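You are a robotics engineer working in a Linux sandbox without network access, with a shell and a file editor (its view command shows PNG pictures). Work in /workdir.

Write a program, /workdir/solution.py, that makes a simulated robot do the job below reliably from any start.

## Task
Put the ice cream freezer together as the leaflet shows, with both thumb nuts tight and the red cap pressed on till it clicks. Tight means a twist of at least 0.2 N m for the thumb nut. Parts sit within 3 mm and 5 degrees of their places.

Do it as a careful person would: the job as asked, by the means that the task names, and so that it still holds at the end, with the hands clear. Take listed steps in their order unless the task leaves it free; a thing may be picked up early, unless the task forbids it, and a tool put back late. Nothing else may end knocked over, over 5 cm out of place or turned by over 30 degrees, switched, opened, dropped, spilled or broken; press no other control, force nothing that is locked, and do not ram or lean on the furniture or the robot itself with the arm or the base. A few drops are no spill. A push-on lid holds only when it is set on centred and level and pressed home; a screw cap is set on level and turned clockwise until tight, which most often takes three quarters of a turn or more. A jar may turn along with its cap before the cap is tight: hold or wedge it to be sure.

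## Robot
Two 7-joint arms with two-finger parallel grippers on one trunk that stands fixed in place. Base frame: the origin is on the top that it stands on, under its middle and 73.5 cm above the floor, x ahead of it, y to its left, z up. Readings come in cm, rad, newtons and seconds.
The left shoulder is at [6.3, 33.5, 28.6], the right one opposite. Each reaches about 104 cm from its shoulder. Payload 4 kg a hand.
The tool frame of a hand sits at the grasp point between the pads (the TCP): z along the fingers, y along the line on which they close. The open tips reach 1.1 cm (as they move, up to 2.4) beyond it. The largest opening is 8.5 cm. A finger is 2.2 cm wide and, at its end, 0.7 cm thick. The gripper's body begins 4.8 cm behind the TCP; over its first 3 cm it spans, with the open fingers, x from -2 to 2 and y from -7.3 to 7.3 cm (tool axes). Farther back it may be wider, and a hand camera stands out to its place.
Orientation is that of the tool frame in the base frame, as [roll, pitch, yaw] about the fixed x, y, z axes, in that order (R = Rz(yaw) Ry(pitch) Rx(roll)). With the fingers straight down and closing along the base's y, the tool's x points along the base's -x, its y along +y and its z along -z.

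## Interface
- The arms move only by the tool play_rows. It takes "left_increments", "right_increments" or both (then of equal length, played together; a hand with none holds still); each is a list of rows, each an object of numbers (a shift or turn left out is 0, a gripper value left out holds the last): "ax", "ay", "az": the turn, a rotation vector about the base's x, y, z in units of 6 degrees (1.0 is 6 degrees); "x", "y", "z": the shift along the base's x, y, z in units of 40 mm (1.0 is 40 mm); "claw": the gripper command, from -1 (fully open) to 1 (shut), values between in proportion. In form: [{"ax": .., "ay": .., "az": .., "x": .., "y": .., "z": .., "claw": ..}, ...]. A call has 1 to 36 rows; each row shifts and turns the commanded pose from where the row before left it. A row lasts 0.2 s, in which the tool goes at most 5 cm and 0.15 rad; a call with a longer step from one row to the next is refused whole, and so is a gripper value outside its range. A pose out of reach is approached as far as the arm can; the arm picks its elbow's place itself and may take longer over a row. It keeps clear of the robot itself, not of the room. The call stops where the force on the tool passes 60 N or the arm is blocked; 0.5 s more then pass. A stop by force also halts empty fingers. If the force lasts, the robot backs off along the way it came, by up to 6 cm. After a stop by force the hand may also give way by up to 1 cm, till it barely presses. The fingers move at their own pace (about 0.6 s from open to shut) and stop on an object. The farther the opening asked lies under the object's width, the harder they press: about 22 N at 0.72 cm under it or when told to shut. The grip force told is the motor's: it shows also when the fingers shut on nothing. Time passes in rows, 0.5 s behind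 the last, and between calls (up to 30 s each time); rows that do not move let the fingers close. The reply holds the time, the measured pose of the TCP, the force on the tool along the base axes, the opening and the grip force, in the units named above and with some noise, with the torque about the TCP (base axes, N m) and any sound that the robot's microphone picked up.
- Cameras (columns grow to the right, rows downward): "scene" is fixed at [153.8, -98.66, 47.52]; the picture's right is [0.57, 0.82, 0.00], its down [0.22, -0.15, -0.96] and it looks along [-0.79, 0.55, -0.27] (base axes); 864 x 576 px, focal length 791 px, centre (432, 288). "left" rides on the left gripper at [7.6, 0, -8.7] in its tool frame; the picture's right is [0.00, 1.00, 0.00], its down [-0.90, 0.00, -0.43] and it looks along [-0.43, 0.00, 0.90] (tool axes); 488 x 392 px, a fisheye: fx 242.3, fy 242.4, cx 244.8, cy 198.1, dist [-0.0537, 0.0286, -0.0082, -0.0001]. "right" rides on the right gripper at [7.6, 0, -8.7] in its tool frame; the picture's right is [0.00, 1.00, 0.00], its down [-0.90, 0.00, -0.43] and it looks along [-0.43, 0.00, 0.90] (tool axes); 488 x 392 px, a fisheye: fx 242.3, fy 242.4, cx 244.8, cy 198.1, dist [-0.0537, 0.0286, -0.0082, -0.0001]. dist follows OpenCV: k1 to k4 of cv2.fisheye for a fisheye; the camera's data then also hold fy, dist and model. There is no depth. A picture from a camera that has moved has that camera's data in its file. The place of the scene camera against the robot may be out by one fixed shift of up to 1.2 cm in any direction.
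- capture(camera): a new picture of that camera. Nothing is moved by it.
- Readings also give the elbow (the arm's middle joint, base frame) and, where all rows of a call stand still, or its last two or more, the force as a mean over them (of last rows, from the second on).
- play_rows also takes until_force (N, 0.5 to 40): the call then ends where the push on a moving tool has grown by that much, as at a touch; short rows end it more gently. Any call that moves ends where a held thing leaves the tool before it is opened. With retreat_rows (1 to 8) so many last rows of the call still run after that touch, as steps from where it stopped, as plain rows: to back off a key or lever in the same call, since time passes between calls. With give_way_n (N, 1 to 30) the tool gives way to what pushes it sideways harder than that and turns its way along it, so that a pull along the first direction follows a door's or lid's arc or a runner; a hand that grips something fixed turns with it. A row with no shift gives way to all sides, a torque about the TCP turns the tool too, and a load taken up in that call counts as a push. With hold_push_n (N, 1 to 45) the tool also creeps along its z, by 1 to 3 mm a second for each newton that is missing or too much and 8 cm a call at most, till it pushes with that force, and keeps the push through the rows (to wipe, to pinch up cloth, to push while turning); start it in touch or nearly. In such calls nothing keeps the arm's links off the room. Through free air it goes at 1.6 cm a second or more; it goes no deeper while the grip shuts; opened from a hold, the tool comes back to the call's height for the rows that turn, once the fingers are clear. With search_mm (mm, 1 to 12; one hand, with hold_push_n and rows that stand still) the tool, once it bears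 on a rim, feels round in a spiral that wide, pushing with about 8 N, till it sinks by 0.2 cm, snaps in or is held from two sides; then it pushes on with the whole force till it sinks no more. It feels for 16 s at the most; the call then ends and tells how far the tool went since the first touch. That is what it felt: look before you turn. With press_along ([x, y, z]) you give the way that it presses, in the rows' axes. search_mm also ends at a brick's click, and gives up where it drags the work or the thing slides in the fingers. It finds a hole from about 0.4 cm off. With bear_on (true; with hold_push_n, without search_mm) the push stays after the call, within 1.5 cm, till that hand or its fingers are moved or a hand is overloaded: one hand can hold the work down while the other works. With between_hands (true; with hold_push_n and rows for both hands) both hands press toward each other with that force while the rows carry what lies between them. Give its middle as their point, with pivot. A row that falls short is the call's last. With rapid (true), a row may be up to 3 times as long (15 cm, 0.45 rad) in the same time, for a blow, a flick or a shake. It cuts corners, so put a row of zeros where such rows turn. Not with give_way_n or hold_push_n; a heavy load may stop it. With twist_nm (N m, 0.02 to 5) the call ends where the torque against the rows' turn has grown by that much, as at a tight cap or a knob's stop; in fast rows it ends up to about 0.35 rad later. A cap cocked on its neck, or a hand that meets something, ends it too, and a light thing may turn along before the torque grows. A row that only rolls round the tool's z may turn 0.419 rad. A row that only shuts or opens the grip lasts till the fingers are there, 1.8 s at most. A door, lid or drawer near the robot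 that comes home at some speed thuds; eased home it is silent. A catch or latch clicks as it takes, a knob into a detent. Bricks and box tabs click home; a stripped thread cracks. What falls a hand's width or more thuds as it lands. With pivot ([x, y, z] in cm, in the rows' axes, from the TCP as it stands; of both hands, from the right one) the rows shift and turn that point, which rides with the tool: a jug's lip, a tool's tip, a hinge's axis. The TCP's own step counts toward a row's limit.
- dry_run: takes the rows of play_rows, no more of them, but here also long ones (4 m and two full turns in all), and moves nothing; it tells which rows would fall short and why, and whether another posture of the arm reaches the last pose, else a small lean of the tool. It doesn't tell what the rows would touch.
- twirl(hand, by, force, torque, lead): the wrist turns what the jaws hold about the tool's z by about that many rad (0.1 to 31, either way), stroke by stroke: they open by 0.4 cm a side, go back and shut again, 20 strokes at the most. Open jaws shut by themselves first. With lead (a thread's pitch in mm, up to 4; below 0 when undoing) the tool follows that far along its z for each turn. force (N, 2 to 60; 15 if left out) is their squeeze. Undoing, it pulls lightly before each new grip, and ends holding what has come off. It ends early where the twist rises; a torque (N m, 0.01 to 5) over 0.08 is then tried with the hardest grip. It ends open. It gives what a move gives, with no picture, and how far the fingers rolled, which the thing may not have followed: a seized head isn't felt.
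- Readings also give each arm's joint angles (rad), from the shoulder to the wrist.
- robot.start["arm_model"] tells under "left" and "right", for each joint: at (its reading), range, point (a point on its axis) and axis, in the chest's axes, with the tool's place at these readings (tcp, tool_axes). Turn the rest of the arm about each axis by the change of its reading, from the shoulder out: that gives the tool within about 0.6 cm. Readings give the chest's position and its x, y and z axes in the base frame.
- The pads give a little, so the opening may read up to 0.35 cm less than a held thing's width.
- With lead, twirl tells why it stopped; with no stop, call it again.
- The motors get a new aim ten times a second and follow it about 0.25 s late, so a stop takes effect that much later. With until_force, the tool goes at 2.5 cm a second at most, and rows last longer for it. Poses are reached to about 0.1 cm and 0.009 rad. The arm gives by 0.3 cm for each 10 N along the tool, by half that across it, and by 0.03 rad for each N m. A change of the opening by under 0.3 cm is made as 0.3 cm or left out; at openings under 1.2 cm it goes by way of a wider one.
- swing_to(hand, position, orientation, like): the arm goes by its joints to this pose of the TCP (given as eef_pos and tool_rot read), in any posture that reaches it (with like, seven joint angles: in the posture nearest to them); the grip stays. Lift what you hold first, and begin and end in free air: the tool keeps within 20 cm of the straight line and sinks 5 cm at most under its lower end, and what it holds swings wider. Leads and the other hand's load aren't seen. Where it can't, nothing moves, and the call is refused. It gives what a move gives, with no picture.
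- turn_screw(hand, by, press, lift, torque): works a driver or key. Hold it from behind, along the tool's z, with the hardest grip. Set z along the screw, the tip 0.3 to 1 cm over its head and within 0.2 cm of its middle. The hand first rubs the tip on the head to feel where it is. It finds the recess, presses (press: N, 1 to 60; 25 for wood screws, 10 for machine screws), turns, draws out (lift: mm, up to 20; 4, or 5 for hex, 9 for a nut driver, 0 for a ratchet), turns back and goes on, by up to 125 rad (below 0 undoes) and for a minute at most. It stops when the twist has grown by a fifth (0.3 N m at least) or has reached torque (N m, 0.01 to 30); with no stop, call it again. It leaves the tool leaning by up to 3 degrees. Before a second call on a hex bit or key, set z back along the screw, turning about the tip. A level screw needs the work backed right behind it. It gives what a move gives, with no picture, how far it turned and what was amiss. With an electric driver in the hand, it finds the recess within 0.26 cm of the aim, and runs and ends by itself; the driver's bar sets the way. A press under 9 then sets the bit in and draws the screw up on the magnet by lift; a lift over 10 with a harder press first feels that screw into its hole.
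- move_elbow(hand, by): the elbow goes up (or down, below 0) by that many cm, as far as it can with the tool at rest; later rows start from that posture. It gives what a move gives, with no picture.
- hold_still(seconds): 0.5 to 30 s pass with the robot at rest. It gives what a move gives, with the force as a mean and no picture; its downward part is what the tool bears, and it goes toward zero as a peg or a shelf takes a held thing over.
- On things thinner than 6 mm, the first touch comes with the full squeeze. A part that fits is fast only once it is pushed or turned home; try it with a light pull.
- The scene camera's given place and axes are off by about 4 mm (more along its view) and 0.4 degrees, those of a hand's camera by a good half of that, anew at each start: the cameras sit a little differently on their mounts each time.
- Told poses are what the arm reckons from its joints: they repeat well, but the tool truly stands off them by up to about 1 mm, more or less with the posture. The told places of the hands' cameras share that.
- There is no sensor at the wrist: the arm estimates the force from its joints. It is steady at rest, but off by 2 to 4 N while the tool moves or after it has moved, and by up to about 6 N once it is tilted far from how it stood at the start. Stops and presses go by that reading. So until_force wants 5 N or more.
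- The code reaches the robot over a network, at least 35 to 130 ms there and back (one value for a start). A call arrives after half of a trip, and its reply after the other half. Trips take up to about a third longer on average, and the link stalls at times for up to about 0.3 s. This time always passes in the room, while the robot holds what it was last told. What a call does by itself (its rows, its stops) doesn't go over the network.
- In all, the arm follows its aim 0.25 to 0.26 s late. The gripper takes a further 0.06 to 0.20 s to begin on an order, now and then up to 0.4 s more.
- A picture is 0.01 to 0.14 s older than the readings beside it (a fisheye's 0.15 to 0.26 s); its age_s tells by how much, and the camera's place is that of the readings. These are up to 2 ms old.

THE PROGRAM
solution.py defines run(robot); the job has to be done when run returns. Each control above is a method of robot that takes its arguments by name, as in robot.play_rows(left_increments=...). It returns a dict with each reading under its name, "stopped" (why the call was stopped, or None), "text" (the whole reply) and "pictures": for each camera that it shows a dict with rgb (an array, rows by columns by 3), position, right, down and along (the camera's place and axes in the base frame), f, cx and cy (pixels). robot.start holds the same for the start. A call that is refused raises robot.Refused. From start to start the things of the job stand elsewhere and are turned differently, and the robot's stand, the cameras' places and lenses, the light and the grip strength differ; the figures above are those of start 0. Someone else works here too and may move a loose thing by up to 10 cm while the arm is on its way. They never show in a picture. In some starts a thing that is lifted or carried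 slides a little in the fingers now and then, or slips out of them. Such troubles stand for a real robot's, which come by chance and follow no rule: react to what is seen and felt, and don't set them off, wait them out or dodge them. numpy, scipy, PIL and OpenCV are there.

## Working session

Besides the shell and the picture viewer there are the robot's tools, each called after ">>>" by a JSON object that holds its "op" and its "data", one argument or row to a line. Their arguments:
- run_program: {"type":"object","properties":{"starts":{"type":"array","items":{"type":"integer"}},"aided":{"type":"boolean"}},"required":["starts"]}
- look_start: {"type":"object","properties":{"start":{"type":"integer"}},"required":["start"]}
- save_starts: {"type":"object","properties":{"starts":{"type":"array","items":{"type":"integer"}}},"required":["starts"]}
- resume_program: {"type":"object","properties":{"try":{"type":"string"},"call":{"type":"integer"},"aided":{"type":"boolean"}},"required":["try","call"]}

Start 0 reads:
time_s: 0.0
left_eef_pos: [54.31, 0.53, 33.93]
left_tool_rot: [-3.141, -0.002, -3.14]
left_contact_force: [0.0, 0.0, 0.0]
left_wrist_torque: [0.0, 0.0, 0.0]
left_grip_width: 8.53
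left_gripper_force: 0.0
left_joint angles: [0.536, 0.705, -0.148, 0.737, 0.096, 1.705, 2.505]
left_elbow: [29.71, 19.6, 60.71]
right_eef_pos: [41.85, -56.27, 34.68]
right_tool_rot: [3.141, 0.0, -3.142]
right_contact_force: [0.0, 0.0, 0.0]
right_wrist_torque: [0.0, 0.0, 0.0]
right_grip_width: 8.53
right_gripper_force: 0.1
right_joint angles: [-0.22, 0.288, 0.499, 1.417, -0.136, 1.471, -2.426]
right_elbow: [17.81, -36.31, 68.82]
chest position: [-0.01, -0.0, 28.58]
chest axes: [[1.0, 0.0, 0.0], [0.0, 1.0, 0.0], [0.0, 0.0, 1.0]]
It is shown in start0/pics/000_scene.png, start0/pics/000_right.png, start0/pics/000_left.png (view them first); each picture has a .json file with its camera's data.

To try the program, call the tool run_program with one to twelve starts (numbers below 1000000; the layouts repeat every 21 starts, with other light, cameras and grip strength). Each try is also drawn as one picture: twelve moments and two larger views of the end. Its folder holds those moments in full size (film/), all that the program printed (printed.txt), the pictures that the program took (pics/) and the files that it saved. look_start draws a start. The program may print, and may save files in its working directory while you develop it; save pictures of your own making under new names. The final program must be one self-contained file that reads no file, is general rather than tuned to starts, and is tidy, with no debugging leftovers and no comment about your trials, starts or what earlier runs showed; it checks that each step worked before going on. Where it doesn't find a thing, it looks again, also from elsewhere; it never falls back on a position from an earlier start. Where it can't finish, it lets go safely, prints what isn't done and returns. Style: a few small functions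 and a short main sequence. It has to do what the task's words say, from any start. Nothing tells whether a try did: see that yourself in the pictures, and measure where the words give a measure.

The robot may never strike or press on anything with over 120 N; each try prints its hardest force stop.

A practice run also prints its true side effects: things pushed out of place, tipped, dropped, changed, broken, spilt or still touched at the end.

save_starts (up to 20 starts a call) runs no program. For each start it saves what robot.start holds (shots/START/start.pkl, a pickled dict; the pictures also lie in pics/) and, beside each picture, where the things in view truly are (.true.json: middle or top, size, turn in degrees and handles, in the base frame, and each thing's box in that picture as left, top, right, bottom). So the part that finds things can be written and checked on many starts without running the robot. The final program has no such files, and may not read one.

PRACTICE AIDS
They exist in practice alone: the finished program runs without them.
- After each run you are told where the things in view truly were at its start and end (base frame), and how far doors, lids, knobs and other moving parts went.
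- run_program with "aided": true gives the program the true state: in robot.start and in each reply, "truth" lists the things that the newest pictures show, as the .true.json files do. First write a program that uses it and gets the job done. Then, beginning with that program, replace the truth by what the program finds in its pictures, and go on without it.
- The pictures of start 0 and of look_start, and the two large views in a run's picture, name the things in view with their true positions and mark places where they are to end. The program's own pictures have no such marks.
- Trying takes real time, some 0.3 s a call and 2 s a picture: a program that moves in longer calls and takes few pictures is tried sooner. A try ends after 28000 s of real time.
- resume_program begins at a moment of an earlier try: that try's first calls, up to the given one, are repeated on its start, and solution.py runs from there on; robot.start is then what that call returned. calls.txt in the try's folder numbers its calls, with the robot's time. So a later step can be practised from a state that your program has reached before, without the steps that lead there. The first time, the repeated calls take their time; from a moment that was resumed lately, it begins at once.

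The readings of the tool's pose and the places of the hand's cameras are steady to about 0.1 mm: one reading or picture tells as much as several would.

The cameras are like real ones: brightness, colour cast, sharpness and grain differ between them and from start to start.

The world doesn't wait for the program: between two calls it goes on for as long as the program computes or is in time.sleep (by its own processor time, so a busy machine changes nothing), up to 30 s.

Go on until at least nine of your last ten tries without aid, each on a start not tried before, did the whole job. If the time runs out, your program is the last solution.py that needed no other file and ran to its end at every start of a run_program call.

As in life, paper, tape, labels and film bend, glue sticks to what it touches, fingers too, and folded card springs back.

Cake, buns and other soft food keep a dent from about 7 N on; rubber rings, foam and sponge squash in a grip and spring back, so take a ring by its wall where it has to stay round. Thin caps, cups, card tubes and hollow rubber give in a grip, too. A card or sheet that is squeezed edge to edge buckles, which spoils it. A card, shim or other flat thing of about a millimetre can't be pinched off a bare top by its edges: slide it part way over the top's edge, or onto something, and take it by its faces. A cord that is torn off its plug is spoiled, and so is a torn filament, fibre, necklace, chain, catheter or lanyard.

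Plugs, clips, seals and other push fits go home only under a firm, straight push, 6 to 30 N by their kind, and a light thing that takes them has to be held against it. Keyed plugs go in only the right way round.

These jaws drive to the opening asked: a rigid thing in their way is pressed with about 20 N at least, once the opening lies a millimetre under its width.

```bash
cd /workdir; ls -laR . | head -50; nproc; free -g; python3 -c "import numpy, scipy, cv2, PIL; print(numpy.__version__, scipy.__version__, cv2.__version__, PIL.__version__)"; python3 --version
```

```text
.:
total 16
drwxr-xr-x  4 agent agent 4096 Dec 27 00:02 .
drwxr-xr-x 22 root  root  4096 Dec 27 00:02 ..
drwxr-xr-x  2 agent agent 4096 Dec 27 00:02 pics
drwxr-xr-x  3 agent agent 4096 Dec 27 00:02 start0

./pics:
total 8
drwxr-xr-x 2 agent agent 4096 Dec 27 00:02 .
drwxr-xr-x 4 agent agent 4096 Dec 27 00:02 ..

./start0:
total 12
drwxr-xr-x 3 agent agent 4096 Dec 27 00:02 .
drwxr-xr-x 4 agent agent 4096 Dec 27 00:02 ..
drwxr-xr-x 2 agent agent 4096 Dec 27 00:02 pics

./start0/pics:
total 1352
drwxr-xr-x 2 agent agent   4096 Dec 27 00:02 .
drwxr-xr-x 3 agent agent   4096 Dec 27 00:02 ..
-rw-r--r-- 1 agent agent    269 Jan  1  1970 000_left.json
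-rw-r--r-- 1 agent agent 292149 Jan  1  1970 000_left.png
-rw-r--r-- 1 agent agent    268 Jan  1  1970 000_right.json
-rw-r--r-- 1 agent agent 310272 Jan  1  1970 000_right.png
-rw-r--r-- 1 agent agent    195 Jan  1  1970 000_scene.json
-rw-r--r-- 1 agent agent 755931 Jan  1  1970 000_scene.png
2
               total        used        free      shared  buff/cache   available
Mem:               3           0           3           0           0           3
Swap:              0           0           0
2.3.5 1.16.1 4.12.0 12.3.0
Python 3.13.15
```

View /workdir/start0/pics/000_scene.png

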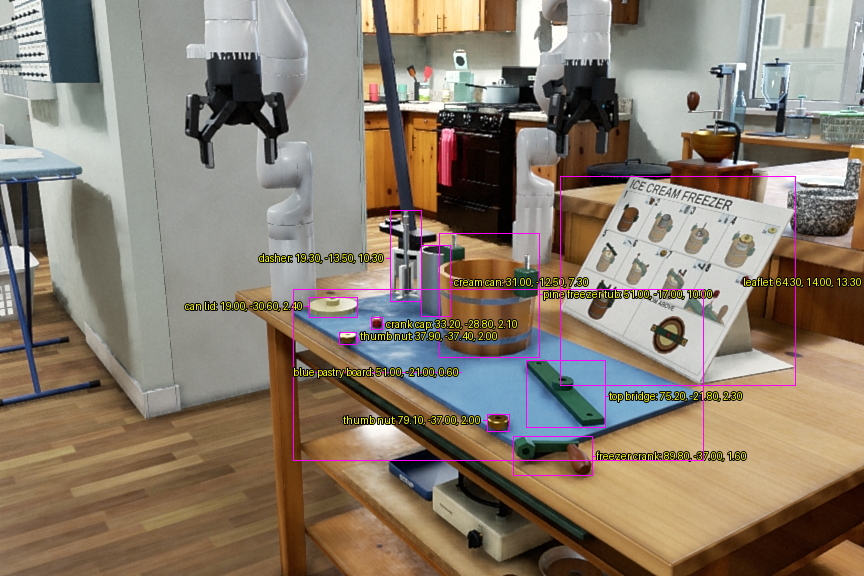

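View /workdir/start0/pics/000_right.png

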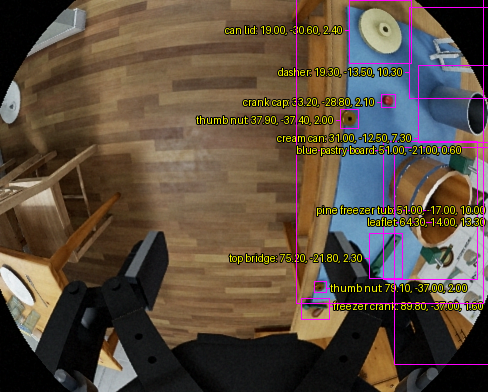

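View /workdir/start0/pics/000_left.png

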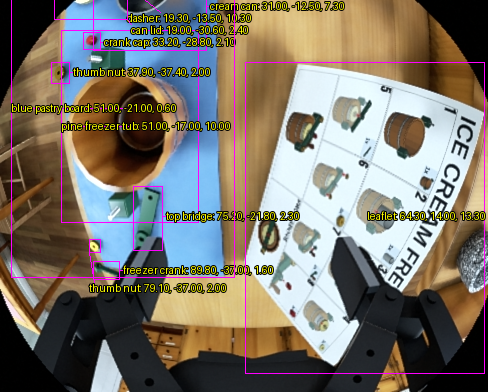

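>>> {"op": "save_starts", "data": {
  "starts": [0,1,2,3,4,5,6,7,8,9,10,11]
}}

```text
shots/0: start.pkl, pics/000_scene.true.json, pics/000_right.true.json, pics/000_left.true.json
shots/1: start.pkl, pics/000_scene.true.json, pics/000_right.true.json, pics/000_left.true.json
shots/2: start.pkl, pics/000_scene.true.json, pics/000_right.true.json, pics/000_left.true.json
shots/3: start.pkl, pics/000_scene.true.json, pics/000_right.true.json, pics/000_left.true.json
shots/4: start.pkl, pics/000_scene.true.json, pics/000_right.true.json, pics/000_left.true.json
shots/5: start.pkl, pics/000_scene.true.json, pics/000_right.true.json, pics/000_left.true.json
shots/6: start.pkl, pics/000_scene.true.json, pics/000_right.true.json, pics/000_left.true.json
shots/7: start.pkl, pics/000_scene.true.json, pics/000_right.true.json, pics/000_left.true.json
shots/8: start.pkl, pics/000_scene.true.json, pics/000_right.true.json, pics/000_left.true.json
shots/9: start.pkl, pics/000_scene.true.json, pics/000_right.true.json, pics/000_left.true.json
shots/10: start.pkl, pics/000_scene.true.json, pics/000_right.true.json, pics/000_left.true.json
shots/11: start.pkl, pics/000_scene.true.json, pics/000_right.true.json, pics/000_left.true.json
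```

```bash
cd /workdir; cat start0/pics/*.json; ls -R . | head -60
```

```text
{"position": [46.65, 0.46, 42.67], "right": [-0.0022, 1.0, 0.0002], "down": [0.9035, 0.0019, 0.4286], "along": [0.4286, 0.0011, -0.9035], "f": 242.3, "cx": 244.8, "cy": 198.1, "fy": 242.4, "dist": [-0.0537, 0.0286, -0.0082, -0.0001], "model": "fisheye", "age_s": 0.234}{"position": [34.27, -56.3, 43.3], "right": [-0.0017, 1.0, -0.0001], "down": [0.903, 0.0016, 0.4296], "along": [0.4296, 0.0007, -0.903], "f": 242.3, "cx": 244.8, "cy": 198.1, "fy": 242.4, "dist": [-0.0537, 0.0286, -0.0082, -0.0001], "model": "fisheye", "age_s": 0.195}{"position": [153.8, -98.66, 47.52], "right": [0.5658, 0.8245, 0.0], "down": [0.2191, -0.1503, -0.9641], "along": [-0.7949, 0.5455, -0.2657], "f": 791.3, "cx": 432.0, "cy": 288.0, "age_s": 0.025}.:
pics
shots
start0

./pics:

./shots:
0
1
10
11
2
3
4
5
6
7
8
9

./shots/0:
pics
start.pkl

./shots/0/pics:
000_left.json
000_left.png
000_left.true.json
000_right.json
000_right.png
000_right.true.json
000_scene.json
000_scene.png
000_scene.true.json

./shots/1:
pics
start.pkl

./shots/1/pics:
000_left.json
000_left.png
000_left.true.json
000_right.json
000_right.png
000_right.true.json
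000_scene.json
000_scene.png
000_scene.true.json

./shots/10:
pics
start.pkl

./shots/10/pics:
000_left.json
000_left.png
000_left.true.json
000_right.json
```

```bash
cd /workdir; cat shots/0/pics/000_scene.true.json; echo; python3 -c "
import pickle
d=pickle.load(open('shots/0/start.pkl','rb'))
for k,v in d.items():
    if k=='pictures':
        for c,p in v.items(): print(c,{a:(b.shape if hasattr(b,'shape') and b.size>10 else b) for a,b in p.items()})
    else: print(k,repr(v))
"
```

```text
{"time_s": 0.0, "things": [{"name": "pine freezer tub", "centre": [51.0, -17.0, 10.0], "size": [22.8, 16.9, 17.6], "yaw": 0.0, "tilt": 0, "foot_top_z": [1.2, 18.8], "box": [439, 233, 539, 357]}, {"name": "cream can", "centre": [31.0, -12.5, 7.3], "size": [8.4, 8.4, 12.2], "yaw": 179.0, "tilt": 0, "foot_top_z": [1.2, 13.4], "box": [421, 245, 450, 316]}, {"name": "dasher", "centre": [19.3, -13.5, 10.3], "size": [7.4, 7.3, 18.2], "yaw": 28.0, "tilt": 0, "foot_top_z": [1.2, 19.4], "box": [390, 210, 421, 301]}, {"name": "can lid", "centre": [19.0, -30.6, 2.4], "size": [9.3, 9.3, 2.3], "yaw": -67.0, "tilt": 0, "foot_top_z": [1.2, 3.5], "box": [309, 297, 357, 317]}, {"name": "top bridge", "centre": [75.2, -21.8, 2.3], "size": [22.6, 3.2, 2.2], "yaw": -21.0, "tilt": 0, "foot_top_z": [1.2, 3.4], "box": [526, 360, 605, 427]}, {"name": "freezer crank", "centre": [89.8, -37.0, 1.6], "size": [8.4, 2.5, 5.7], "yaw": 66.0, "tilt": 95, "foot_top_z": [-0.3, 3.5], "box": [513, 436, 592, 475]}, {"name": "thumb nut", "centre": [37.9, -37.4, 2.0], "size": [2.6, 2.6, 1.5], "yaw": -167.0, "tilt": 0, "foot_top_z": [1.2, 2.7], "box": [339, 332, 356, 344]}, {"name": "thumb nut", "centre": [79.1, -37.0, 2.0], "size": [2.6, 2.6, 1.5], "yaw": -47.0, "tilt": 0, "foot_top_z": [1.2, 2.7], "box": [487, 414, 509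, 431]}, {"name": "crank cap", "centre": [33.2, -28.8, 2.1], "size": [2.0, 2.0, 1.8], "yaw": -40.0, "tilt": 0, "foot_top_z": [1.2, 3.0], "box": [371, 317, 382, 329]}, {"name": "leaflet", "centre": [64.3, 14.0, 13.3], "size": [42.0, 19.3, 26.5], "yaw": -12.0, "tilt": 0, "foot_top_z": [0.0, 26.5], "box": [560, 176, 795, 385]}, {"name": "blue pastry board", "centre": [51.0, -21.0, 0.6], "size": [72.0, 33.0, 1.2], "yaw": 0.0, "tilt": 0, "foot_top_z": [0.0, 1.2], "box": [293, 289, 703, 460]}]}
stopped None
text 'time_s: 0.0\nleft_eef_pos: [54.31, 0.53, 33.93]\nleft_tool_rot: [-3.141, -0.002, -3.14]\nleft_contact_force: [0.0, 0.0, 0.0]\nleft_wrist_torque: [0.0, 0.0, 0.0]\nleft_grip_width: 8.53\nleft_gripper_force: 0.0\nleft_joint angles: [0.536, 0.705, -0.148, 0.737, 0.096, 1.705, 2.505]\nleft_elbow: [29.71, 19.6, 60.71]\nright_eef_pos: [41.85, -56.27, 34.68]\nright_tool_rot: [3.141, 0.0, -3.142]\nright_contact_force: [0.0, 0.0, 0.0]\nright_wrist_torque: [0.0, 0.0, 0.0]\nright_grip_width: 8.53\nright_gripper_force: 0.1\nright_joint angles: [-0.22, 0.288, 0.499, 1.417, -0.136, 1.471, -2.426]\nright_elbow: [17.81, -36.31, 68.82]\nchest position: [-0.01, -0.0, 28.58]\nchest axes: [[1.0, 0.0, 0.0], [0.0, 1.0, 0.0], [0.0, 0.0, 1.0]]'
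time_s 0.0
left_eef_pos [54.31, 0.53, 33.93]
left_tool_rot [-3.141, -0.002, -3.14]
left_contact_force [0.0, 0.0, 0.0]
left_wrist_torque [0.0, 0.0, 0.0]
left_grip_width 8.53
left_gripper_force 0.0
left_joint angles [0.536, 0.705, -0.148, 0.737, 0.096, 1.705, 2.505]
left_elbow [29.71, 19.6, 60.71]
right_eef_pos [41.85, -56.27, 34.68]
right_tool_rot [3.141, 0.0, -3.142]
right_contact_force [0.0, 0.0, 0.0]
right_wrist_torque [0.0, 0.0, 0.0]
right_grip_width 8.53
right_gripper_force 0.1
right_joint angles [-0.22, 0.288, 0.499, 1.417, -0.136, 1.471, -2.426]
right_elbow [17.81, -36.31, 68.82]
chest position [-0.01, -0.0, 28.58]
chest axes [[1.0, 0.0, 0.0], [0.0, 1.0, 0.0], [0.0, 0.0, 1.0]]
scene {'position': array([153.8 , -98.66,  47.52]), 'right': array([0.5658, 0.8245, 0.    ]), 'down': array([ 0.2191, -0.1503, -0.9641]), 'along': array([-0.7949,  0.5455, -0.2657]), 'f': 791.3, 'cx': 432.0, 'cy': 288.0, 'age_s': 0.025, 'rgb': (576, 864, 3)}
right {'position': array([ 34.27, -56.3 ,  43.3 ]), 'right': array([-1.7e-03,  1.0e+00, -1.0e-04]), 'down': array([0.903 , 0.0016, 0.4296]), 'along': array([ 4.296e-01,  7.000e-04, -9.030e-01]), 'f': 242.3, 'cx': 244.8, 'cy': 198.1, 'fy': 242.4, 'dist': array([-0.0537,  0.0286, -0.0082, -0.0001]), 'model': 'fisheye', 'age_s': 0.195, 'rgb': (392, 488, 3)}
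left {'position': array([46.65,  0.46, 42.67]), 'right': array([-2.2e-03,  1.0e+00,  2.0e-04]), 'down': array([0.9035, 0.0019, 0.4286]), 'along': array([ 0.4286,  0.0011, -0.9035]), 'f': 242.3, 'cx': 244.8, 'cy': 198.1, 'fy': 242.4, 'dist': array([-0.0537,  0.0286, -0.0082, -0.0001]), 'model': 'fisheye', 'age_s': 0.234, 'rgb': (392, 488, 3)}
arm_model {'left': {'at': [0.53599, 0.70599, -0.148, 0.7367, 0.09582, 1.70484, 2.5042], 'range': [[-3.05433, 3.05433], [-2.19911, 2.19911], [-3.05433, 3.05433], [0.03491, 2.53073], [-3.05433, 3.05433], [-2.04204, 2.04204], [-3.05433, 3.05433]], 'point': [[6.0, 33.0, -12.83], [6.27, 33.46, 0.0], [18.33, 27.04, 16.01], [29.69, 19.56, 32.08], [45.92, 6.78, 34.91], [54.36, 0.53, 36.31], [54.32, 0.52, 19.57]], 'axis': [[0.0, 0.0, -1.0], [0.5107, 0.8598, 0.0], [0.5578, -0.3313, 0.761], [0.6016, 0.793, -0.0957], [0.7973, -0.5889, 0.1325], [0.5942, 0.8043, -0.0009], [-0.0014, -0.0001, -1.0]], 'slides': [False, False, False, False, False, False, False], 'tcp': [54.3, 0.52, 5.36], 'tool_axes': [[-1.0, -0.0012, 0.0014], [-0.0012, 1.0, -0.0001], [-0.0014, -0.0001, -1.0]]}, 'right': {'at': [-0.21939, 0.28763, 0.49934, 1.41738, -0.13666, 1.47079, -2.42601], 'range': [[-3.05433, 3.05433], [-2.19911, 2.19911], [-3.05433, 3.05433], [0.03491, 2.53073], [-3.05433, 3.05433], [-2.04204, 2.04204], [-3.05433, 3.05433]], 'point': [[6.0, -33.0, -12.83], [5.88, -33.52, 0.0], [11.57, -35.45, 20.18], [17.8, -36.26, 40.26], [33.87, -49.38, 38.1], [41.84, -56.27, 37.05], [41.85, -56.27, 20.3]], 'axis': [[0.0, 0.0, 1.0], [0.2177, 0.976, 0.0], [-0.2769, 0.0617, -0.9589], [0.6392, 0.7569, -0.1358], [-0.7513, 0.6523, 0.0996], [0.6556, 0.7551, -0.0002], [0.0, 0.0003, 1.0]], 'slides': [False, False, False, False, False, False, False], 'tcp': [41.85, -56.27, 6.1], 'tool_axes':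 [[-1.0, -0.0007, 0.0], [-0.0007, 1.0, -0.0003], [0.0, -0.0003, -1.0]]}}
```

>>> {"op": "save_starts", "data": {
  "starts": [12,13,14,15,16,17,18,19,20]
}}

```text
shots/12: start.pkl, pics/000_scene.true.json, pics/000_right.true.json, pics/000_left.true.json
shots/13: start.pkl, pics/000_scene.true.json, pics/000_right.true.json, pics/000_left.true.json
shots/14: start.pkl, pics/000_scene.true.json, pics/000_right.true.json, pics/000_left.true.json
shots/15: start.pkl, pics/000_scene.true.json, pics/000_right.true.json, pics/000_left.true.json
shots/16: start.pkl, pics/000_scene.true.json, pics/000_right.true.json, pics/000_left.true.json
shots/17: start.pkl, pics/000_scene.true.json, pics/000_right.true.json, pics/000_left.true.json
shots/18: start.pkl, pics/000_scene.true.json, pics/000_right.true.json, pics/000_left.true.json
shots/19: start.pkl, pics/000_scene.true.json, pics/000_right.true.json, pics/000_left.true.json
shots/20: start.pkl, pics/000_scene.true.json, pics/000_right.true.json, pics/000_left.true.json
```

```bash
cd /workdir; mkdir -p tools tmp; cat > tools/table.py <<'E'
import json,pickle,sys
for s in range(21):
    t=json.load(open(f'shots/{s}/pics/000_scene.true.json'))
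    d=pickle.load(open(f'shots/{s}/start.pkl','rb'))
    print('==',s,d['left_eef_pos'],d['right_eef_pos'],d['chest position'],d['pictures']['scene']['position'])
    for th in t['things']:
        print('   ',th['name'].ljust(18),th['centre'],th['size'],th['yaw'],th['tilt'],th['foot_top_z'])
E
python3 tools/table.py
python3 - <<'E'
import cv2,numpy as np
ims=[cv2.imread(f'/workdir/shots/{s}/pics/000_scene.png') for s in range(21)]
for k in range(0,21,6):
    g=ims[k:k+6]
    while len(g)<6: g.append(np.zeros_like(ims[0]))
    cv2.imwrite(f'/workdir/tmp/sheet{k//6}.png',np.vstack([np.hstack(g[0:2]),np.hstack(g[2:4]),np.hstack(g[4:6])]))
E
```

```text
== 0 [54.31, 0.53, 33.93] [41.85, -56.27, 34.68] [-0.01, -0.0, 28.58] [153.8  -98.66  47.52]
    pine freezer tub   [51.0, -17.0, 10.0] [22.8, 16.9, 17.6] 0.0 0 [1.2, 18.8]
    cream can          [31.0, -12.5, 7.3] [8.4, 8.4, 12.2] 179.0 0 [1.2, 13.4]
    dasher             [19.3, -13.5, 10.3] [7.4, 7.3, 18.2] 28.0 0 [1.2, 19.4]
    can lid            [19.0, -30.6, 2.4] [9.3, 9.3, 2.3] -67.0 0 [1.2, 3.5]
    top bridge         [75.2, -21.8, 2.3] [22.6, 3.2, 2.2] -21.0 0 [1.2, 3.4]
    freezer crank      [89.8, -37.0, 1.6] [8.4, 2.5, 5.7] 66.0 95 [-0.3, 3.5]
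    thumb nut          [37.9, -37.4, 2.0] [2.6, 2.6, 1.5] -167.0 0 [1.2, 2.7]
    thumb nut          [79.1, -37.0, 2.0] [2.6, 2.6, 1.5] -47.0 0 [1.2, 2.7]
    crank cap          [33.2, -28.8, 2.1] [2.0, 2.0, 1.8] -40.0 0 [1.2, 3.0]
    leaflet            [64.3, 14.0, 13.3] [42.0, 19.3, 26.5] -12.0 0 [0.0, 26.5]
    blue pastry board  [51.0, -21.0, 0.6] [72.0, 33.0, 1.2] 0.0 0 [0.0, 1.2]
== 1 [54.35, 1.37, 33.41] [44.93, -54.83, 35.08] [0.01, 0.01, 28.57] [129.33 -38.86  61.46]
    pine freezer tub   [48.1, -16.5, 10.0] [22.8, 16.9, 17.6] 0.0 0 [1.2, 18.8]
    cream can          [29.5, -10.2, 7.3] [8.4, 8.4, 12.2] 97.0 0 [1.2, 13.4]
    dasher             [-3.3, -15.8, 2.0] [7.4, 7.3, 18.2] 100.0 100 [-4.4, 8.4]
    can lid            [19.2, -31.0, 2.4] [9.3, 9.3, 2.3] 0.0 0 [1.2, 3.5]
    top bridge         [71.9, -23.9, 2.3] [22.6, 3.2, 2.2] 0.0 0 [1.2, 3.4]
    freezer crank      [71.5, -31.8, 4.1] [8.4, 2.5, 5.7] -54.0 0 [1.2, 6.9]
    thumb nut          [44.0, -33.1, 2.0] [2.6, 2.6, 1.5] 119.0 0 [1.2, 2.7]
    thumb nut          [50.6, -34.7, 2.0] [2.6, 2.6, 1.5] 66.0 0 [1.2, 2.7]
    crank cap          [57.4, -28.9, 2.1] [2.0, 2.0, 1.8] 67.0 0 [1.2, 3.0]
    leaflet            [69.3, 13.1, 13.3] [42.0, 19.3, 26.5] -4.0 0 [0.0, 26.5]
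    blue pastry board  [48.1, -20.5, 0.6] [72.0, 33.0, 1.2] 0.0 0 [0.0, 1.2]
== 2 [54.32, -1.61, 32.09] [42.49, -47.55, 35.98] [-0.01, 0.02, 28.58] [136.31 -58.51  57.28]
    pine freezer tub   [50.0, -15.7, 10.0] [22.8, 16.9, 17.6] 0.0 0 [1.2, 18.8]
    cream can          [30.3, -15.9, 7.3] [8.4, 8.4, 12.2] -87.0 0 [1.2, 13.4]
    dasher             [0.2, -13.7, 2.0] [7.4, 7.3, 18.2] 98.0 100 [-4.4, 8.4]
    can lid            [54.1, -34.3, 2.4] [9.3, 9.3, 2.3] -43.0 0 [1.2, 3.5]
    top bridge         [73.8, -23.2, 2.3] [22.6, 3.2, 2.2] 0.0 0 [1.2, 3.4]
    freezer crank      [73.0, -14.1, 4.1] [8.4, 2.5, 5.7] -81.0 0 [1.2, 6.9]
    thumb nut          [87.2, -27.7, 1.0] [2.6, 2.6, 1.5] -2.0 25 [-0.2, 2.3]
    thumb nut          [39.0, -35.6, 2.0] [2.6, 2.6, 1.5] -13.0 0 [1.2, 2.7]
    crank cap          [34.8, -30.0, 2.1] [2.0, 2.0, 1.8] 54.0 0 [1.2, 3.0]
    blue pastry board  [50.0, -19.7, 0.6] [72.0, 33.0, 1.2] 0.0 0 [0.0, 1.2]
    leaflet            [79.4, 13.0, 13.3] [42.0, 19.3, 26.5] 7.0 0 [0.0, 26.5]
== 3 [54.28, 0.86, 28.14] [41.8, -52.72, 34.3] [0.0, 0.02, 28.59] [116.28 -91.88  57.96]
    pine freezer tub   [48.6, -24.1, 10.0] [22.8, 16.9, 17.6] 83.0 0 [1.2, 18.8]
    cream can          [32.2, -10.1, 7.3] [8.4, 8.4, 12.2] -3.0 0 [1.2, 13.4]
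    dasher             [1.5, -22.3, 2.0] [7.4, 7.3, 18.2] -93.0 100 [-4.4, 8.4]
    can lid            [22.0, -31.3, 2.4] [9.3, 9.3, 2.3] 0.0 0 [1.2, 3.5]
    top bridge         [74.8, -18.5, 2.3] [22.6, 3.2, 2.2] -143.0 0 [1.2, 3.4]
    freezer crank      [64.9, -34.3, 4.1] [8.4, 2.5, 5.7] -132.0 0 [1.2, 6.9]
    thumb nut          [81.5, -38.6, 1.1] [2.6, 2.6, 1.5] -46.0 27 [-0.4, 2.5]
    thumb nut          [90.3, -33.1, 0.8] [2.6, 2.6, 1.5] -143.0 0 [0.0, 1.5]
    crank cap          [32.6, -27.4, 2.1] [2.0, 2.0, 1.8] -179.0 0 [1.2, 3.0]
    leaflet            [78.0, 14.4, 13.3] [42.0, 19.3, 26.5] -8.0 0 [0.0, 26.5]
    blue pastry board  [51.0, -21.0, 0.6] [72.0, 33.0, 1.2] 0.0 0 [0.0, 1.2]
== 4 [54.32, -2.37, 33.55] [42.63, -45.12, 33.92] [0.02, 0.0, 28.59] [ -0.98 -99.65  45.66]
    pine freezer tub   [52.9, -14.6, 10.0] [22.8, 16.9, 17.6] 1.0 0 [1.2, 18.8]
    cream can          [49.5, -29.1, 7.3] [8.4, 8.4, 12.2] -88.0 0 [1.2, 13.4]
    dasher             [27.7, -17.2, 10.3] [7.4, 7.3, 18.2] -52.0 0 [1.2, 19.4]
    can lid            [20.2, -33.3, 2.2] [9.3, 9.3, 2.3] -142.0 11 [0.1, 4.4]
    top bridge         [76.8, -21.8, 2.3] [22.6, 3.2, 2.2] 1.0 0 [1.2, 3.4]
    freezer crank      [91.7, -31.2, 1.8] [8.4, 2.5, 5.7] 54.0 91 [-0.3, 3.9]
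    thumb nut          [74.0, -36.4, 1.3] [2.6, 2.6, 1.5] 87.0 90 [0.0, 2.6]
    thumb nut          [57.9, -34.1, 2.0] [2.6, 2.6, 1.5] -108.0 0 [1.2, 2.7]
    crank cap          [37.8, -25.5, 2.1] [2.0, 2.0, 1.8] -174.0 0 [1.2, 3.0]
    blue pastry board  [52.9, -18.6, 0.6] [72.0, 33.0, 1.2] 1.0 0 [0.0, 1.2]
    leaflet            [74.3, 16.3, 13.3] [42.0, 19.3, 26.5] 7.0 0 [0.0, 26.5]
== 5 [45.77, 4.53, 37.47] [34.86, -29.96, 34.91] [-0.0, -0.0, 28.59] [144.18 -87.97  68.24]
    pine freezer tub   [64.0, -11.6, 10.0] [22.8, 16.9, 17.6] 4.0 0 [1.2, 18.8]
    cream can          [38.9, -20.6, 7.3] [8.4, 8.4, 12.2] 153.0 0 [1.2, 13.4]
    dasher             [26.8, -8.1, 10.3] [7.4, 7.3, 18.2] 150.0 0 [1.2, 19.4]
    can lid            [16.4, -23.5, 2.4] [9.3, 9.3, 2.3] 180.0 0 [1.2, 3.5]
    top bridge         [73.3, -25.4, 2.3] [22.6, 3.2, 2.2] -2.0 0 [1.2, 3.4]
    freezer crank      [81.7, -36.3, 4.1] [8.4, 2.5, 5.7] -92.0 0 [1.2, 6.9]
    thumb nut          [62.5, -39.5, 1.3] [2.6, 2.6, 1.5] -111.0 90 [0.0, 2.6]
    thumb nut          [56.9, -33.5, 2.0] [2.6, 2.6, 1.5] 164.0 0 [1.2, 2.7]
    crank cap          [41.9, -29.1, 2.1] [2.0, 2.0, 1.8] -20.0 0 [1.2, 3.0]
    leaflet            [66.5, 15.5, 13.3] [42.0, 19.3, 26.5] -16.0 0 [0.0, 26.5]
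    blue pastry board  [49.6, -21.0, 0.6] [72.0, 33.0, 1.2] -2.0 0 [0.0, 1.2]Traceback (most recent call last):
  File "/workdir/tools/table.py", line 7, in <module>
    print('   ',th['name'].ljust(18),th['centre'],th['size'],th['yaw'],th['tilt'],th['foot_top_z'])
                                                  ~~^^^^^^^^
KeyError: 'size'
```

```bash
cd /workdir; cat > tools/table.py <<'E'
import json,pickle,sys
for s in map(int,sys.argv[1:]):
    d=pickle.load(open(f'shots/{s}/start.pkl','rb'))
    print('==',s,d['left_eef_pos'],d['right_eef_pos'],d['pictures']['scene']['position'])
    seen=set()
    for c in ['scene','left','right']:
      t=json.load(open(f'shots/{s}/pics/000_{c}.true.json'))
      for th in t['things']:
        key=(th['name'],tuple(th.get('centre',[])))
        if key in seen: continue
        seen.add(key)
        if 'size' not in th: print('   ',c,th); continue
        print('   ',c[0],th['name'][:12].ljust(12),th['centre'],th['yaw'],th['tilt'],th['foot_top_z'])
E
python3 tools/table.py $(seq 6 20)
```

```text
== 6 [45.98, 0.98, 38.21] [42.24, -52.23, 38.55] [132.21 -79.79  39.27]
    s pine freezer [50.4, -16.6, 10.0] -2.0 0 [1.2, 18.8]
    s cream can    [31.3, -19.4, 7.3] -2.0 0 [1.2, 13.4]
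    s dasher       [29.7, -6.3, 10.3] 171.0 0 [1.2, 19.4]
    s can lid      [10.7, -16.0, 1.8] -120.0 8 [-0.2, 3.9]
    s top bridge   [75.5, -24.9, 2.3] 161.0 0 [1.2, 3.4]
    s freezer cran [90.4, -35.5, 1.3] -79.0 84 [-0.6, 3.2]
    s thumb nut    [65.8, -36.9, 2.0] 51.0 0 [1.2, 2.7]
    s thumb nut    [51.2, -38.2, 1.2] 130.0 45 [-0.6, 3.0]
    s crank cap    [45.5, -31.0, 2.1] 74.0 0 [1.2, 3.0]
    s leaflet      [75.0, 12.9, 13.3] 1.0 0 [0.0, 26.5]
    s blue pastry  [50.3, -20.6, 0.6] -2.0 0 [0.0, 1.2]
== 7 [54.09, 5.39, 30.69] [45.35, -50.19, 33.09] [124.18 -72.29  55.93]
    s pine freezer [49.9, -19.5, 10.0] -88.0 0 [1.2, 18.8]
    s cream can    [32.5, -20.7, 7.3] -3.0 0 [1.2, 13.4]
    s dasher       [18.3, -14.9, 10.3] -79.0 0 [1.2, 19.4]
    s can lid      [24.3, -34.5, 2.4] -22.0 0 [1.2, 3.5]
    s top bridge   [83.6, -24.3, 2.3] -27.0 0 [1.2, 3.4]
    s freezer cran [81.2, -36.1, 4.1] 65.0 0 [1.2, 6.9]
    s thumb nut    [72.0, -14.6, 2.0] 10.0 0 [1.2, 2.7]
    s thumb nut    [45.8, -36.0, 2.0] 50.0 0 [1.2, 2.7]
    s crank cap    [32.8, -29.3, 2.1] -7.0 0 [1.2, 3.0]
    s leaflet      [73.6, 14.3, 13.3] 10.0 0 [0.0, 26.5]
    s blue pastry  [49.1, -21.0, 0.6] -2.0 0 [0.0, 1.2]
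    scene {'name': 'mill crank', 'centre': [43.0, 45.9, 39.7], 'handles': [[43.0, 43.5, 40.8]], 'moves': 'turns', 'axis': [0.0, 0.0, -1.0], 'pivot': [43.0, 52.0, 36.6], 'now': 0.0, 'shut_open': [0.0, 360.0], 'box': [607, 5, 644, 36]}
== 8 [54.34, 0.16, 31.07] [43.13, -51.38, 36.45] [133.92 -62.09  54.55]
    s pine freezer [52.3, -17.4, 10.0] 0.0 0 [1.2, 18.8]
    s cream can    [33.4, -18.0, 7.3] 90.0 0 [1.2, 13.4]
    s dasher       [19.5, -17.3, 10.3] 154.0 0 [1.2, 19.4]
    s can lid      [17.6, -34.5, 2.2] -102.0 13 [-0.4, 4.7]
    s top bridge   [87.9, -26.3, 2.3] 88.0 0 [1.2, 3.4]
    s freezer cran [71.6, -37.4, 4.1] 6.0 0 [1.2, 6.9]
    s thumb nut    [76.2, -31.5, 2.0] -169.0 0 [1.2, 2.7]
    s thumb nut    [73.7, -19.6, 2.0] 37.0 0 [1.2, 2.7]
    s crank cap    [42.7, -28.3, 2.1] 170.0 0 [1.2, 3.0]
    s leaflet      [75.8, 12.8, 13.3] -1.0 0 [0.0, 26.5]
    s blue pastry  [52.3, -21.4, 0.6] 0.0 0 [0.0, 1.2]
== 9 [54.28, -3.04, 28.05] [19.41, -64.23, 31.66] [141.47 -47.93  57.75]
    s pine freezer [51.2, -17.1, 10.0] 0.0 0 [1.2, 18.8]
    s cream can    [32.2, -20.7, 7.3] 0.0 0 [1.2, 13.4]
    s dasher       [29.6, -9.6, 10.3] -29.0 0 [1.2, 19.4]
    s can lid      [30.9, -32.6, 2.4] 75.0 0 [1.2, 3.5]
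    s top bridge   [76.8, -19.6, 2.3] 170.0 0 [1.2, 3.4]
    s freezer cran [77.9, -31.7, 4.1] -134.0 0 [1.2, 6.9]
    s thumb nut    [48.4, -36.9, 2.0] 162.0 0 [1.2, 2.7]
    s thumb nut    [63.3, -34.7, 2.0] 159.0 0 [1.2, 2.7]
    s crank cap    [40.1, -28.6, 2.1] -119.0 0 [1.2, 3.0]
    s leaflet      [75.1, 11.9, 13.3] 1.0 0 [0.0, 26.5]
    s blue pastry  [51.2, -21.1, 0.6] 0.0 0 [0.0, 1.2]
== 10 [54.04, 6.25, 33.49] [33.26, -31.7, 37.81] [132.4  -51.7   56.28]
    s pine freezer [55.2, -17.3, 10.0] 2.0 0 [1.2, 18.8]
    s cream can    [36.6, -30.1, 7.3] -28.0 0 [1.2, 13.4]
    s dasher       [24.2, -14.9, 10.3] 163.0 0 [1.2, 19.4]
    s can lid      [18.1, -32.5, 2.1] 99.0 11 [-0.1, 4.2]
    s top bridge   [84.6, -16.1, 2.3] 23.0 0 [1.2, 3.4]
    s freezer cran [87.7, -31.3, 4.1] -91.0 0 [1.2, 6.9]
    s thumb nut    [64.4, -34.8, 2.0] 60.0 0 [1.2, 2.7]
    s thumb nut    [75.9, -36.4, 2.0] -13.0 0 [1.2, 2.7]
    s crank cap    [52.6, -28.9, 2.1] 38.0 0 [1.2, 3.0]
    s leaflet      [70.2, 14.5, 13.3] -12.0 0 [0.0, 26.5]
    scene {'name': 'mill crank', 'centre': [43.0, 45.9, 39.7], 'handles': [[43.0, 43.5, 40.8]], 'moves': 'turns', 'axis': [0.0, 0.0, -1.0], 'pivot': [43.0, 52.0, 36.6], 'now': 0.0, 'shut_open': [0.0, 360.0], 'box': [757, 18, 807, 54]}
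    s blue pastry  [55.3, -21.3, 0.6] 2.0 0 [0.0, 1.2]
== 11 [45.8, 3.23, 38.48] [45.77, -40.47, 30.68] [155.86 -87.12  67.72]
    s pine freezer [50.6, -16.5, 10.0] -1.0 0 [1.2, 18.8]
    s cream can    [31.5, -19.7, 7.3] -1.0 0 [1.2, 13.4]
    s dasher       [15.4, -9.8, 10.3] -52.0 0 [1.2, 19.4]
    s can lid      [23.2, -33.4, 2.4] 46.0 0 [1.2, 3.5]
    s top bridge   [87.6, -30.6, 2.2] -7.0 5 [0.0, 4.3]
    s freezer cran [48.6, -35.5, 4.1] 99.0 0 [1.2, 6.9]
    s thumb nut    [74.5, -18.3, 2.0] -58.0 0 [1.2, 2.7]
    s thumb nut    [80.5, -17.2, 2.0] 70.0 0 [1.2, 2.7]
    s crank cap    [34.6, -10.4, 2.1] 3.0 0 [1.2, 3.0]
    s blue pastry  [50.5, -20.5, 0.6] -1.0 0 [0.0, 1.2]
    s leaflet      [73.0, 15.3, 13.3] -4.0 0 [0.0, 26.5]
    scene {'name': 'mill crank', 'centre': [43.0, 45.9, 39.7], 'handles': [[43.0, 43.5, 40.8]], 'moves': 'turns', 'axis': [0.0, 0.0, -1.0], 'pivot': [43.0, 52.0, 36.6], 'now': 0.0, 'shut_open': [0.0, 360.0], 'box': [616, 48, 654, 75]}
== 12 [54.23, -3.54, 30.69] [44.32, -41.09, 38.92] [124.81 -68.6   39.84]
    s pine freezer [47.6, -14.4, 10.0] 92.0 0 [1.2, 18.8]
    s cream can    [29.6, -20.5, 7.3] 1.0 0 [1.2, 13.4]
    s dasher       [24.2, -9.6, 10.3] 73.0 0 [1.2, 19.4]
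    s can lid      [11.2, -20.2, 2.1] 91.0 12 [0.0, 4.2]
    s top bridge   [69.7, -19.4, 2.3] -156.0 0 [1.2, 3.4]
    s freezer cran [74.6, -31.5, 4.1] 89.0 0 [1.2, 6.9]
    s thumb nut    [51.4, -35.8, 2.0] 148.0 0 [1.2, 2.7]
    s thumb nut    [42.7, -34.5, 2.0] -114.0 0 [1.2, 2.7]
    s crank cap    [36.1, -31.3, 2.1] -93.0 0 [1.2, 3.0]
    s leaflet      [68.8, 13.7, 13.3] -13.0 0 [0.0, 26.5]
    s blue pastry  [48.7, -20.6, 0.6] 1.0 0 [0.0, 1.2]
== 13 [54.16, 5.04, 32.92] [35.61, -29.04, 34.16] [179.19 -32.13  57.39]
    s pine freezer [54.5, -23.7, 10.0] 177.0 0 [1.2, 18.8]
    s cream can    [36.1, -24.7, 7.3] -93.0 0 [1.2, 13.4]
    s dasher       [29.9, -7.7, 10.3] -63.0 0 [1.2, 19.4]
    s can lid      [22.8, -34.1, 2.4] -83.0 0 [1.2, 3.5]
    s top bridge   [75.5, -15.6, 2.3] -66.0 0 [1.2, 3.4]
    s freezer cran [85.7, -32.9, 4.1] 88.0 0 [1.2, 6.9]
    s thumb nut    [71.8, -36.9, 2.0] 178.0 0 [1.2, 2.7]
    s thumb nut    [49.5, -36.9, 2.0] -160.0 0 [1.2, 2.7]
    s crank cap    [38.5, -10.1, 2.1] 153.0 0 [1.2, 3.0]
    s leaflet      [70.7, 14.0, 13.3] 20.0 0 [0.0, 26.5]
    s blue pastry  [52.6, -20.6, 0.6] 0.0 0 [0.0, 1.2]
    scene {'name': 'mill crank', 'centre': [43.0, 45.9, 39.7], 'handles': [[43.0, 43.5, 40.8]], 'moves': 'turns', 'axis': [0.0, 0.0, -1.0], 'pivot': [43.0, 52.0, 36.6], 'now': 0.0, 'shut_open': [0.0, 360.0], 'box': [789, 108, 848, 143]}
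== 14 [45.83, -3.33, 36.17] [49.22, -40.61, 31.52] [127.41 -74.55  58.84]
    s pine freezer [56.8, -14.7, 10.0] 0.0 0 [1.2, 18.8]
    s cream can    [38.9, -19.1, 7.3] -94.0 0 [1.2, 13.4]
    s dasher       [39.4, -34.4, 10.3] -115.0 0 [1.2, 19.4]
    s can lid      [26.1, -14.8, 2.4] -4.0 0 [1.2, 3.5]
    s top bridge   [83.7, -15.7, 2.3] 48.0 0 [1.2, 3.4]
    s freezer cran [76.8, -32.8, 4.1] 91.0 0 [1.2, 6.9]
    s thumb nut    [69.8, -33.7, 2.0] -117.0 0 [1.2, 2.7]
    s thumb nut    [61.8, -36.4, 1.1] 12.0 26 [-0.3, 2.4]
    s crank cap    [45.3, -26.9, 2.1] -96.0 0 [1.2, 3.0]
    s blue pastry  [56.8, -18.7, 0.6] 0.0 0 [0.0, 1.2]
    s leaflet      [74.2, 13.8, 13.3] 4.0 0 [0.0, 26.5]
== 15 [54.31, 0.33, 33.04] [39.51, -43.76, 35.39] [135.33 -58.12  49.34]
    s pine freezer [54.7, -16.1, 10.0] 1.0 0 [1.2, 18.8]
    s cream can    [36.4, -16.9, 7.3] 73.0 0 [1.2, 13.4]
    s dasher       [19.2, -14.2, 10.3] 105.0 0 [1.2, 19.4]
    s can lid      [28.6, -32.6, 2.4] -164.0 0 [1.2, 3.5]
    s top bridge   [77.2, -16.3, 2.3] 67.0 0 [1.2, 3.4]
    s freezer cran [94.9, -28.1, 2.9] 145.0 0 [0.0, 5.7]
    s thumb nut    [59.7, -34.5, 2.0] -24.0 0 [1.2, 2.7]
    s thumb nut    [72.2, -33.5, 2.0] -123.0 0 [1.2, 2.7]
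    s crank cap    [52.5, -27.3, 2.1] -162.0 0 [1.2, 3.0]
    s leaflet      [70.6, 15.4, 13.3] -12.0 0 [0.0, 26.5]
    s blue pastry  [54.8, -20.1, 0.6] 1.0 0 [0.0, 1.2]
== 16 [45.85, -2.77, 38.12] [43.46, -41.85, 31.08] [ 166.46 -133.2    80.95]
    s pine freezer [57.3, -16.2, 10.0] -3.0 0 [1.2, 18.8]
    s cream can    [38.1, -18.7, 7.3] -3.0 0 [1.2, 13.4]
    s dasher       [24.6, -13.8, 10.3] -159.0 0 [1.2, 19.4]
    s can lid      [25.2, -30.2, 2.4] -136.0 0 [1.2, 3.5]
    s top bridge   [87.1, -26.0, 2.3] -169.0 0 [1.2, 3.4]
    s freezer cran [84.8, -35.7, 4.1] 56.0 0 [1.2, 6.9]
    s thumb nut    [42.8, -33.2, 2.0] -56.0 0 [1.2, 2.7]
    s thumb nut    [58.4, -32.4, 2.0] 153.0 0 [1.2, 2.7]
    s crank cap    [39.2, -12.0, 2.1] -91.0 0 [1.2, 3.0]
    s blue pastry  [57.1, -20.2, 0.6] -3.0 0 [0.0, 1.2]
    s leaflet      [68.4, 14.9, 13.3] -2.0 0 [0.0, 26.5]
== 17 [45.96, 1.57, 37.85] [38.91, -37.95, 34.79] [135.43 -66.79  53.04]
    s pine freezer [52.4, -17.0, 10.0] -2.0 0 [1.2, 18.8]
    s cream can    [33.9, -20.9, 7.3] -157.0 0 [1.2, 13.4]
    s dasher       [21.3, -14.5, 10.3] -115.0 0 [1.2, 19.4]
    s can lid      [19.0, -30.6, 2.4] -144.0 0 [1.2, 3.5]
    s top bridge   [77.6, -20.5, 2.3] 148.0 0 [1.2, 3.4]
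    s freezer cran [91.5, -33.9, 1.8] -61.0 86 [-0.6, 4.3]
    s thumb nut    [73.2, -39.2, 1.0] -141.0 27 [-0.4, 2.5]
    s thumb nut    [62.2, -38.7, 1.3] -55.0 48 [-0.5, 3.1]
    s crank cap    [42.9, -31.1, 2.1] -134.0 0 [1.2, 3.0]
    s blue pastry  [52.3, -21.0, 0.6] -2.0 0 [0.0, 1.2]
    s leaflet      [71.7, 15.4, 13.3] 4.0 0 [0.0, 26.5]
    scene {'name': 'mill crank', 'centre': [43.0, 45.9, 39.7], 'handles': [[43.0, 43.5, 40.8]], 'moves': 'turns', 'axis': [0.0, 0.0, -1.0], 'pivot': [43.0, 52.0, 36.6], 'now': 0.0, 'shut_open': [0.0, 360.0], 'box': [682, 31, 722, 62]}
== 18 [46.0, -0.91, 36.28] [43.49, -47.69, 31.12] [136.31 -37.89  58.33]
    s pine freezer [51.7, -16.2, 10.0] 0.0 0 [1.2, 18.8]
    s cream can    [32.7, -19.8, 7.3] 0.0 0 [1.2, 13.4]
    s dasher       [19.5, -14.0, 10.3] -51.0 0 [1.2, 19.4]
    s can lid      [22.8, -30.7, 2.4] 0.0 0 [1.2, 3.5]
    s top bridge   [75.6, -23.5, 2.3] 0.0 0 [1.2, 3.4]
    s freezer cran [91.0, -30.5, 3.5] 5.0 10 [0.0, 7.1]
    s thumb nut    [84.4, -19.0, 2.0] 97.0 0 [1.2, 2.7]
    s thumb nut    [59.0, -33.1, 2.0] -113.0 0 [1.2, 2.7]
    s crank cap    [42.6, -28.9, 2.1] -107.0 0 [1.2, 3.0]
    s blue pastry  [51.7, -20.2, 0.6] 0.0 0 [0.0, 1.2]
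    s leaflet      [75.2, 9.6, 13.3] 2.0 0 [0.0, 26.5]
== 19 [54.32, -2.74, 28.28] [40.65, -52.5, 30.36] [162.23 -98.65  50.63]
    s pine freezer [45.1, -15.8, 10.0] -93.0 0 [1.2, 18.8]
    s cream can    [30.4, -19.9, 7.3] -1.0 0 [1.2, 13.4]
    s dasher       [-1.8, -17.1, 2.0] -115.0 101 [-3.3, 7.3]
    s can lid      [20.5, -32.9, 2.4] 42.0 0 [1.2, 3.5]
    s top bridge   [78.9, -22.8, 2.3] 156.0 0 [1.2, 3.4]
    s freezer cran [90.4, -33.8, 2.9] -66.0 0 [0.0, 5.7]
    s thumb nut    [55.8, -35.9, 2.0] 158.0 0 [1.2, 2.7]
    s thumb nut    [66.7, -36.2, 2.0] -25.0 0 [1.2, 2.7]
    s crank cap    [33.7, -10.6, 2.1] 129.0 0 [1.2, 3.0]
    s blue pastry  [49.4, -20.9, 0.6] -1.0 0 [0.0, 1.2]
    s leaflet      [80.6, 10.7, 13.3] -4.0 0 [0.0, 26.5]
    s green cuttin [51.0, -11.5, -14.5] 0.0 0 [-15.1, -13.9]
== 20 [54.28, 2.35, 33.15] [45.44, -44.87, 30.3] [133.45 -62.97  50.91]
    s pine freezer [51.7, -16.0, 10.0] -1.0 0 [1.2, 18.8]
    s cream can    [31.8, -13.5, 7.3] -78.0 0 [1.2, 13.4]
    s dasher       [3.6, -24.8, 2.0] 122.0 100 [-4.4, 8.4]
    s can lid      [18.8, -30.3, 2.4] 65.0 0 [1.2, 3.5]
    s top bridge   [77.8, -21.9, 2.3] -2.0 0 [1.2, 3.4]
    s freezer cran [82.4, -31.1, 4.1] -28.0 0 [1.2, 6.9]
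    s thumb nut    [61.8, -32.7, 2.0] 11.0 0 [1.2, 2.7]
    s thumb nut    [70.5, -38.7, 0.8] 88.0 0 [0.0, 1.5]
    s crank cap    [52.8, -30.0, 2.1] 119.0 0 [1.2, 3.0]
    s leaflet      [73.9, 12.0, 13.3] 4.0 0 [0.0, 26.5]
    s blue pastry  [51.6, -20.0, 0.6] -1.0 0 [0.0, 1.2]
```

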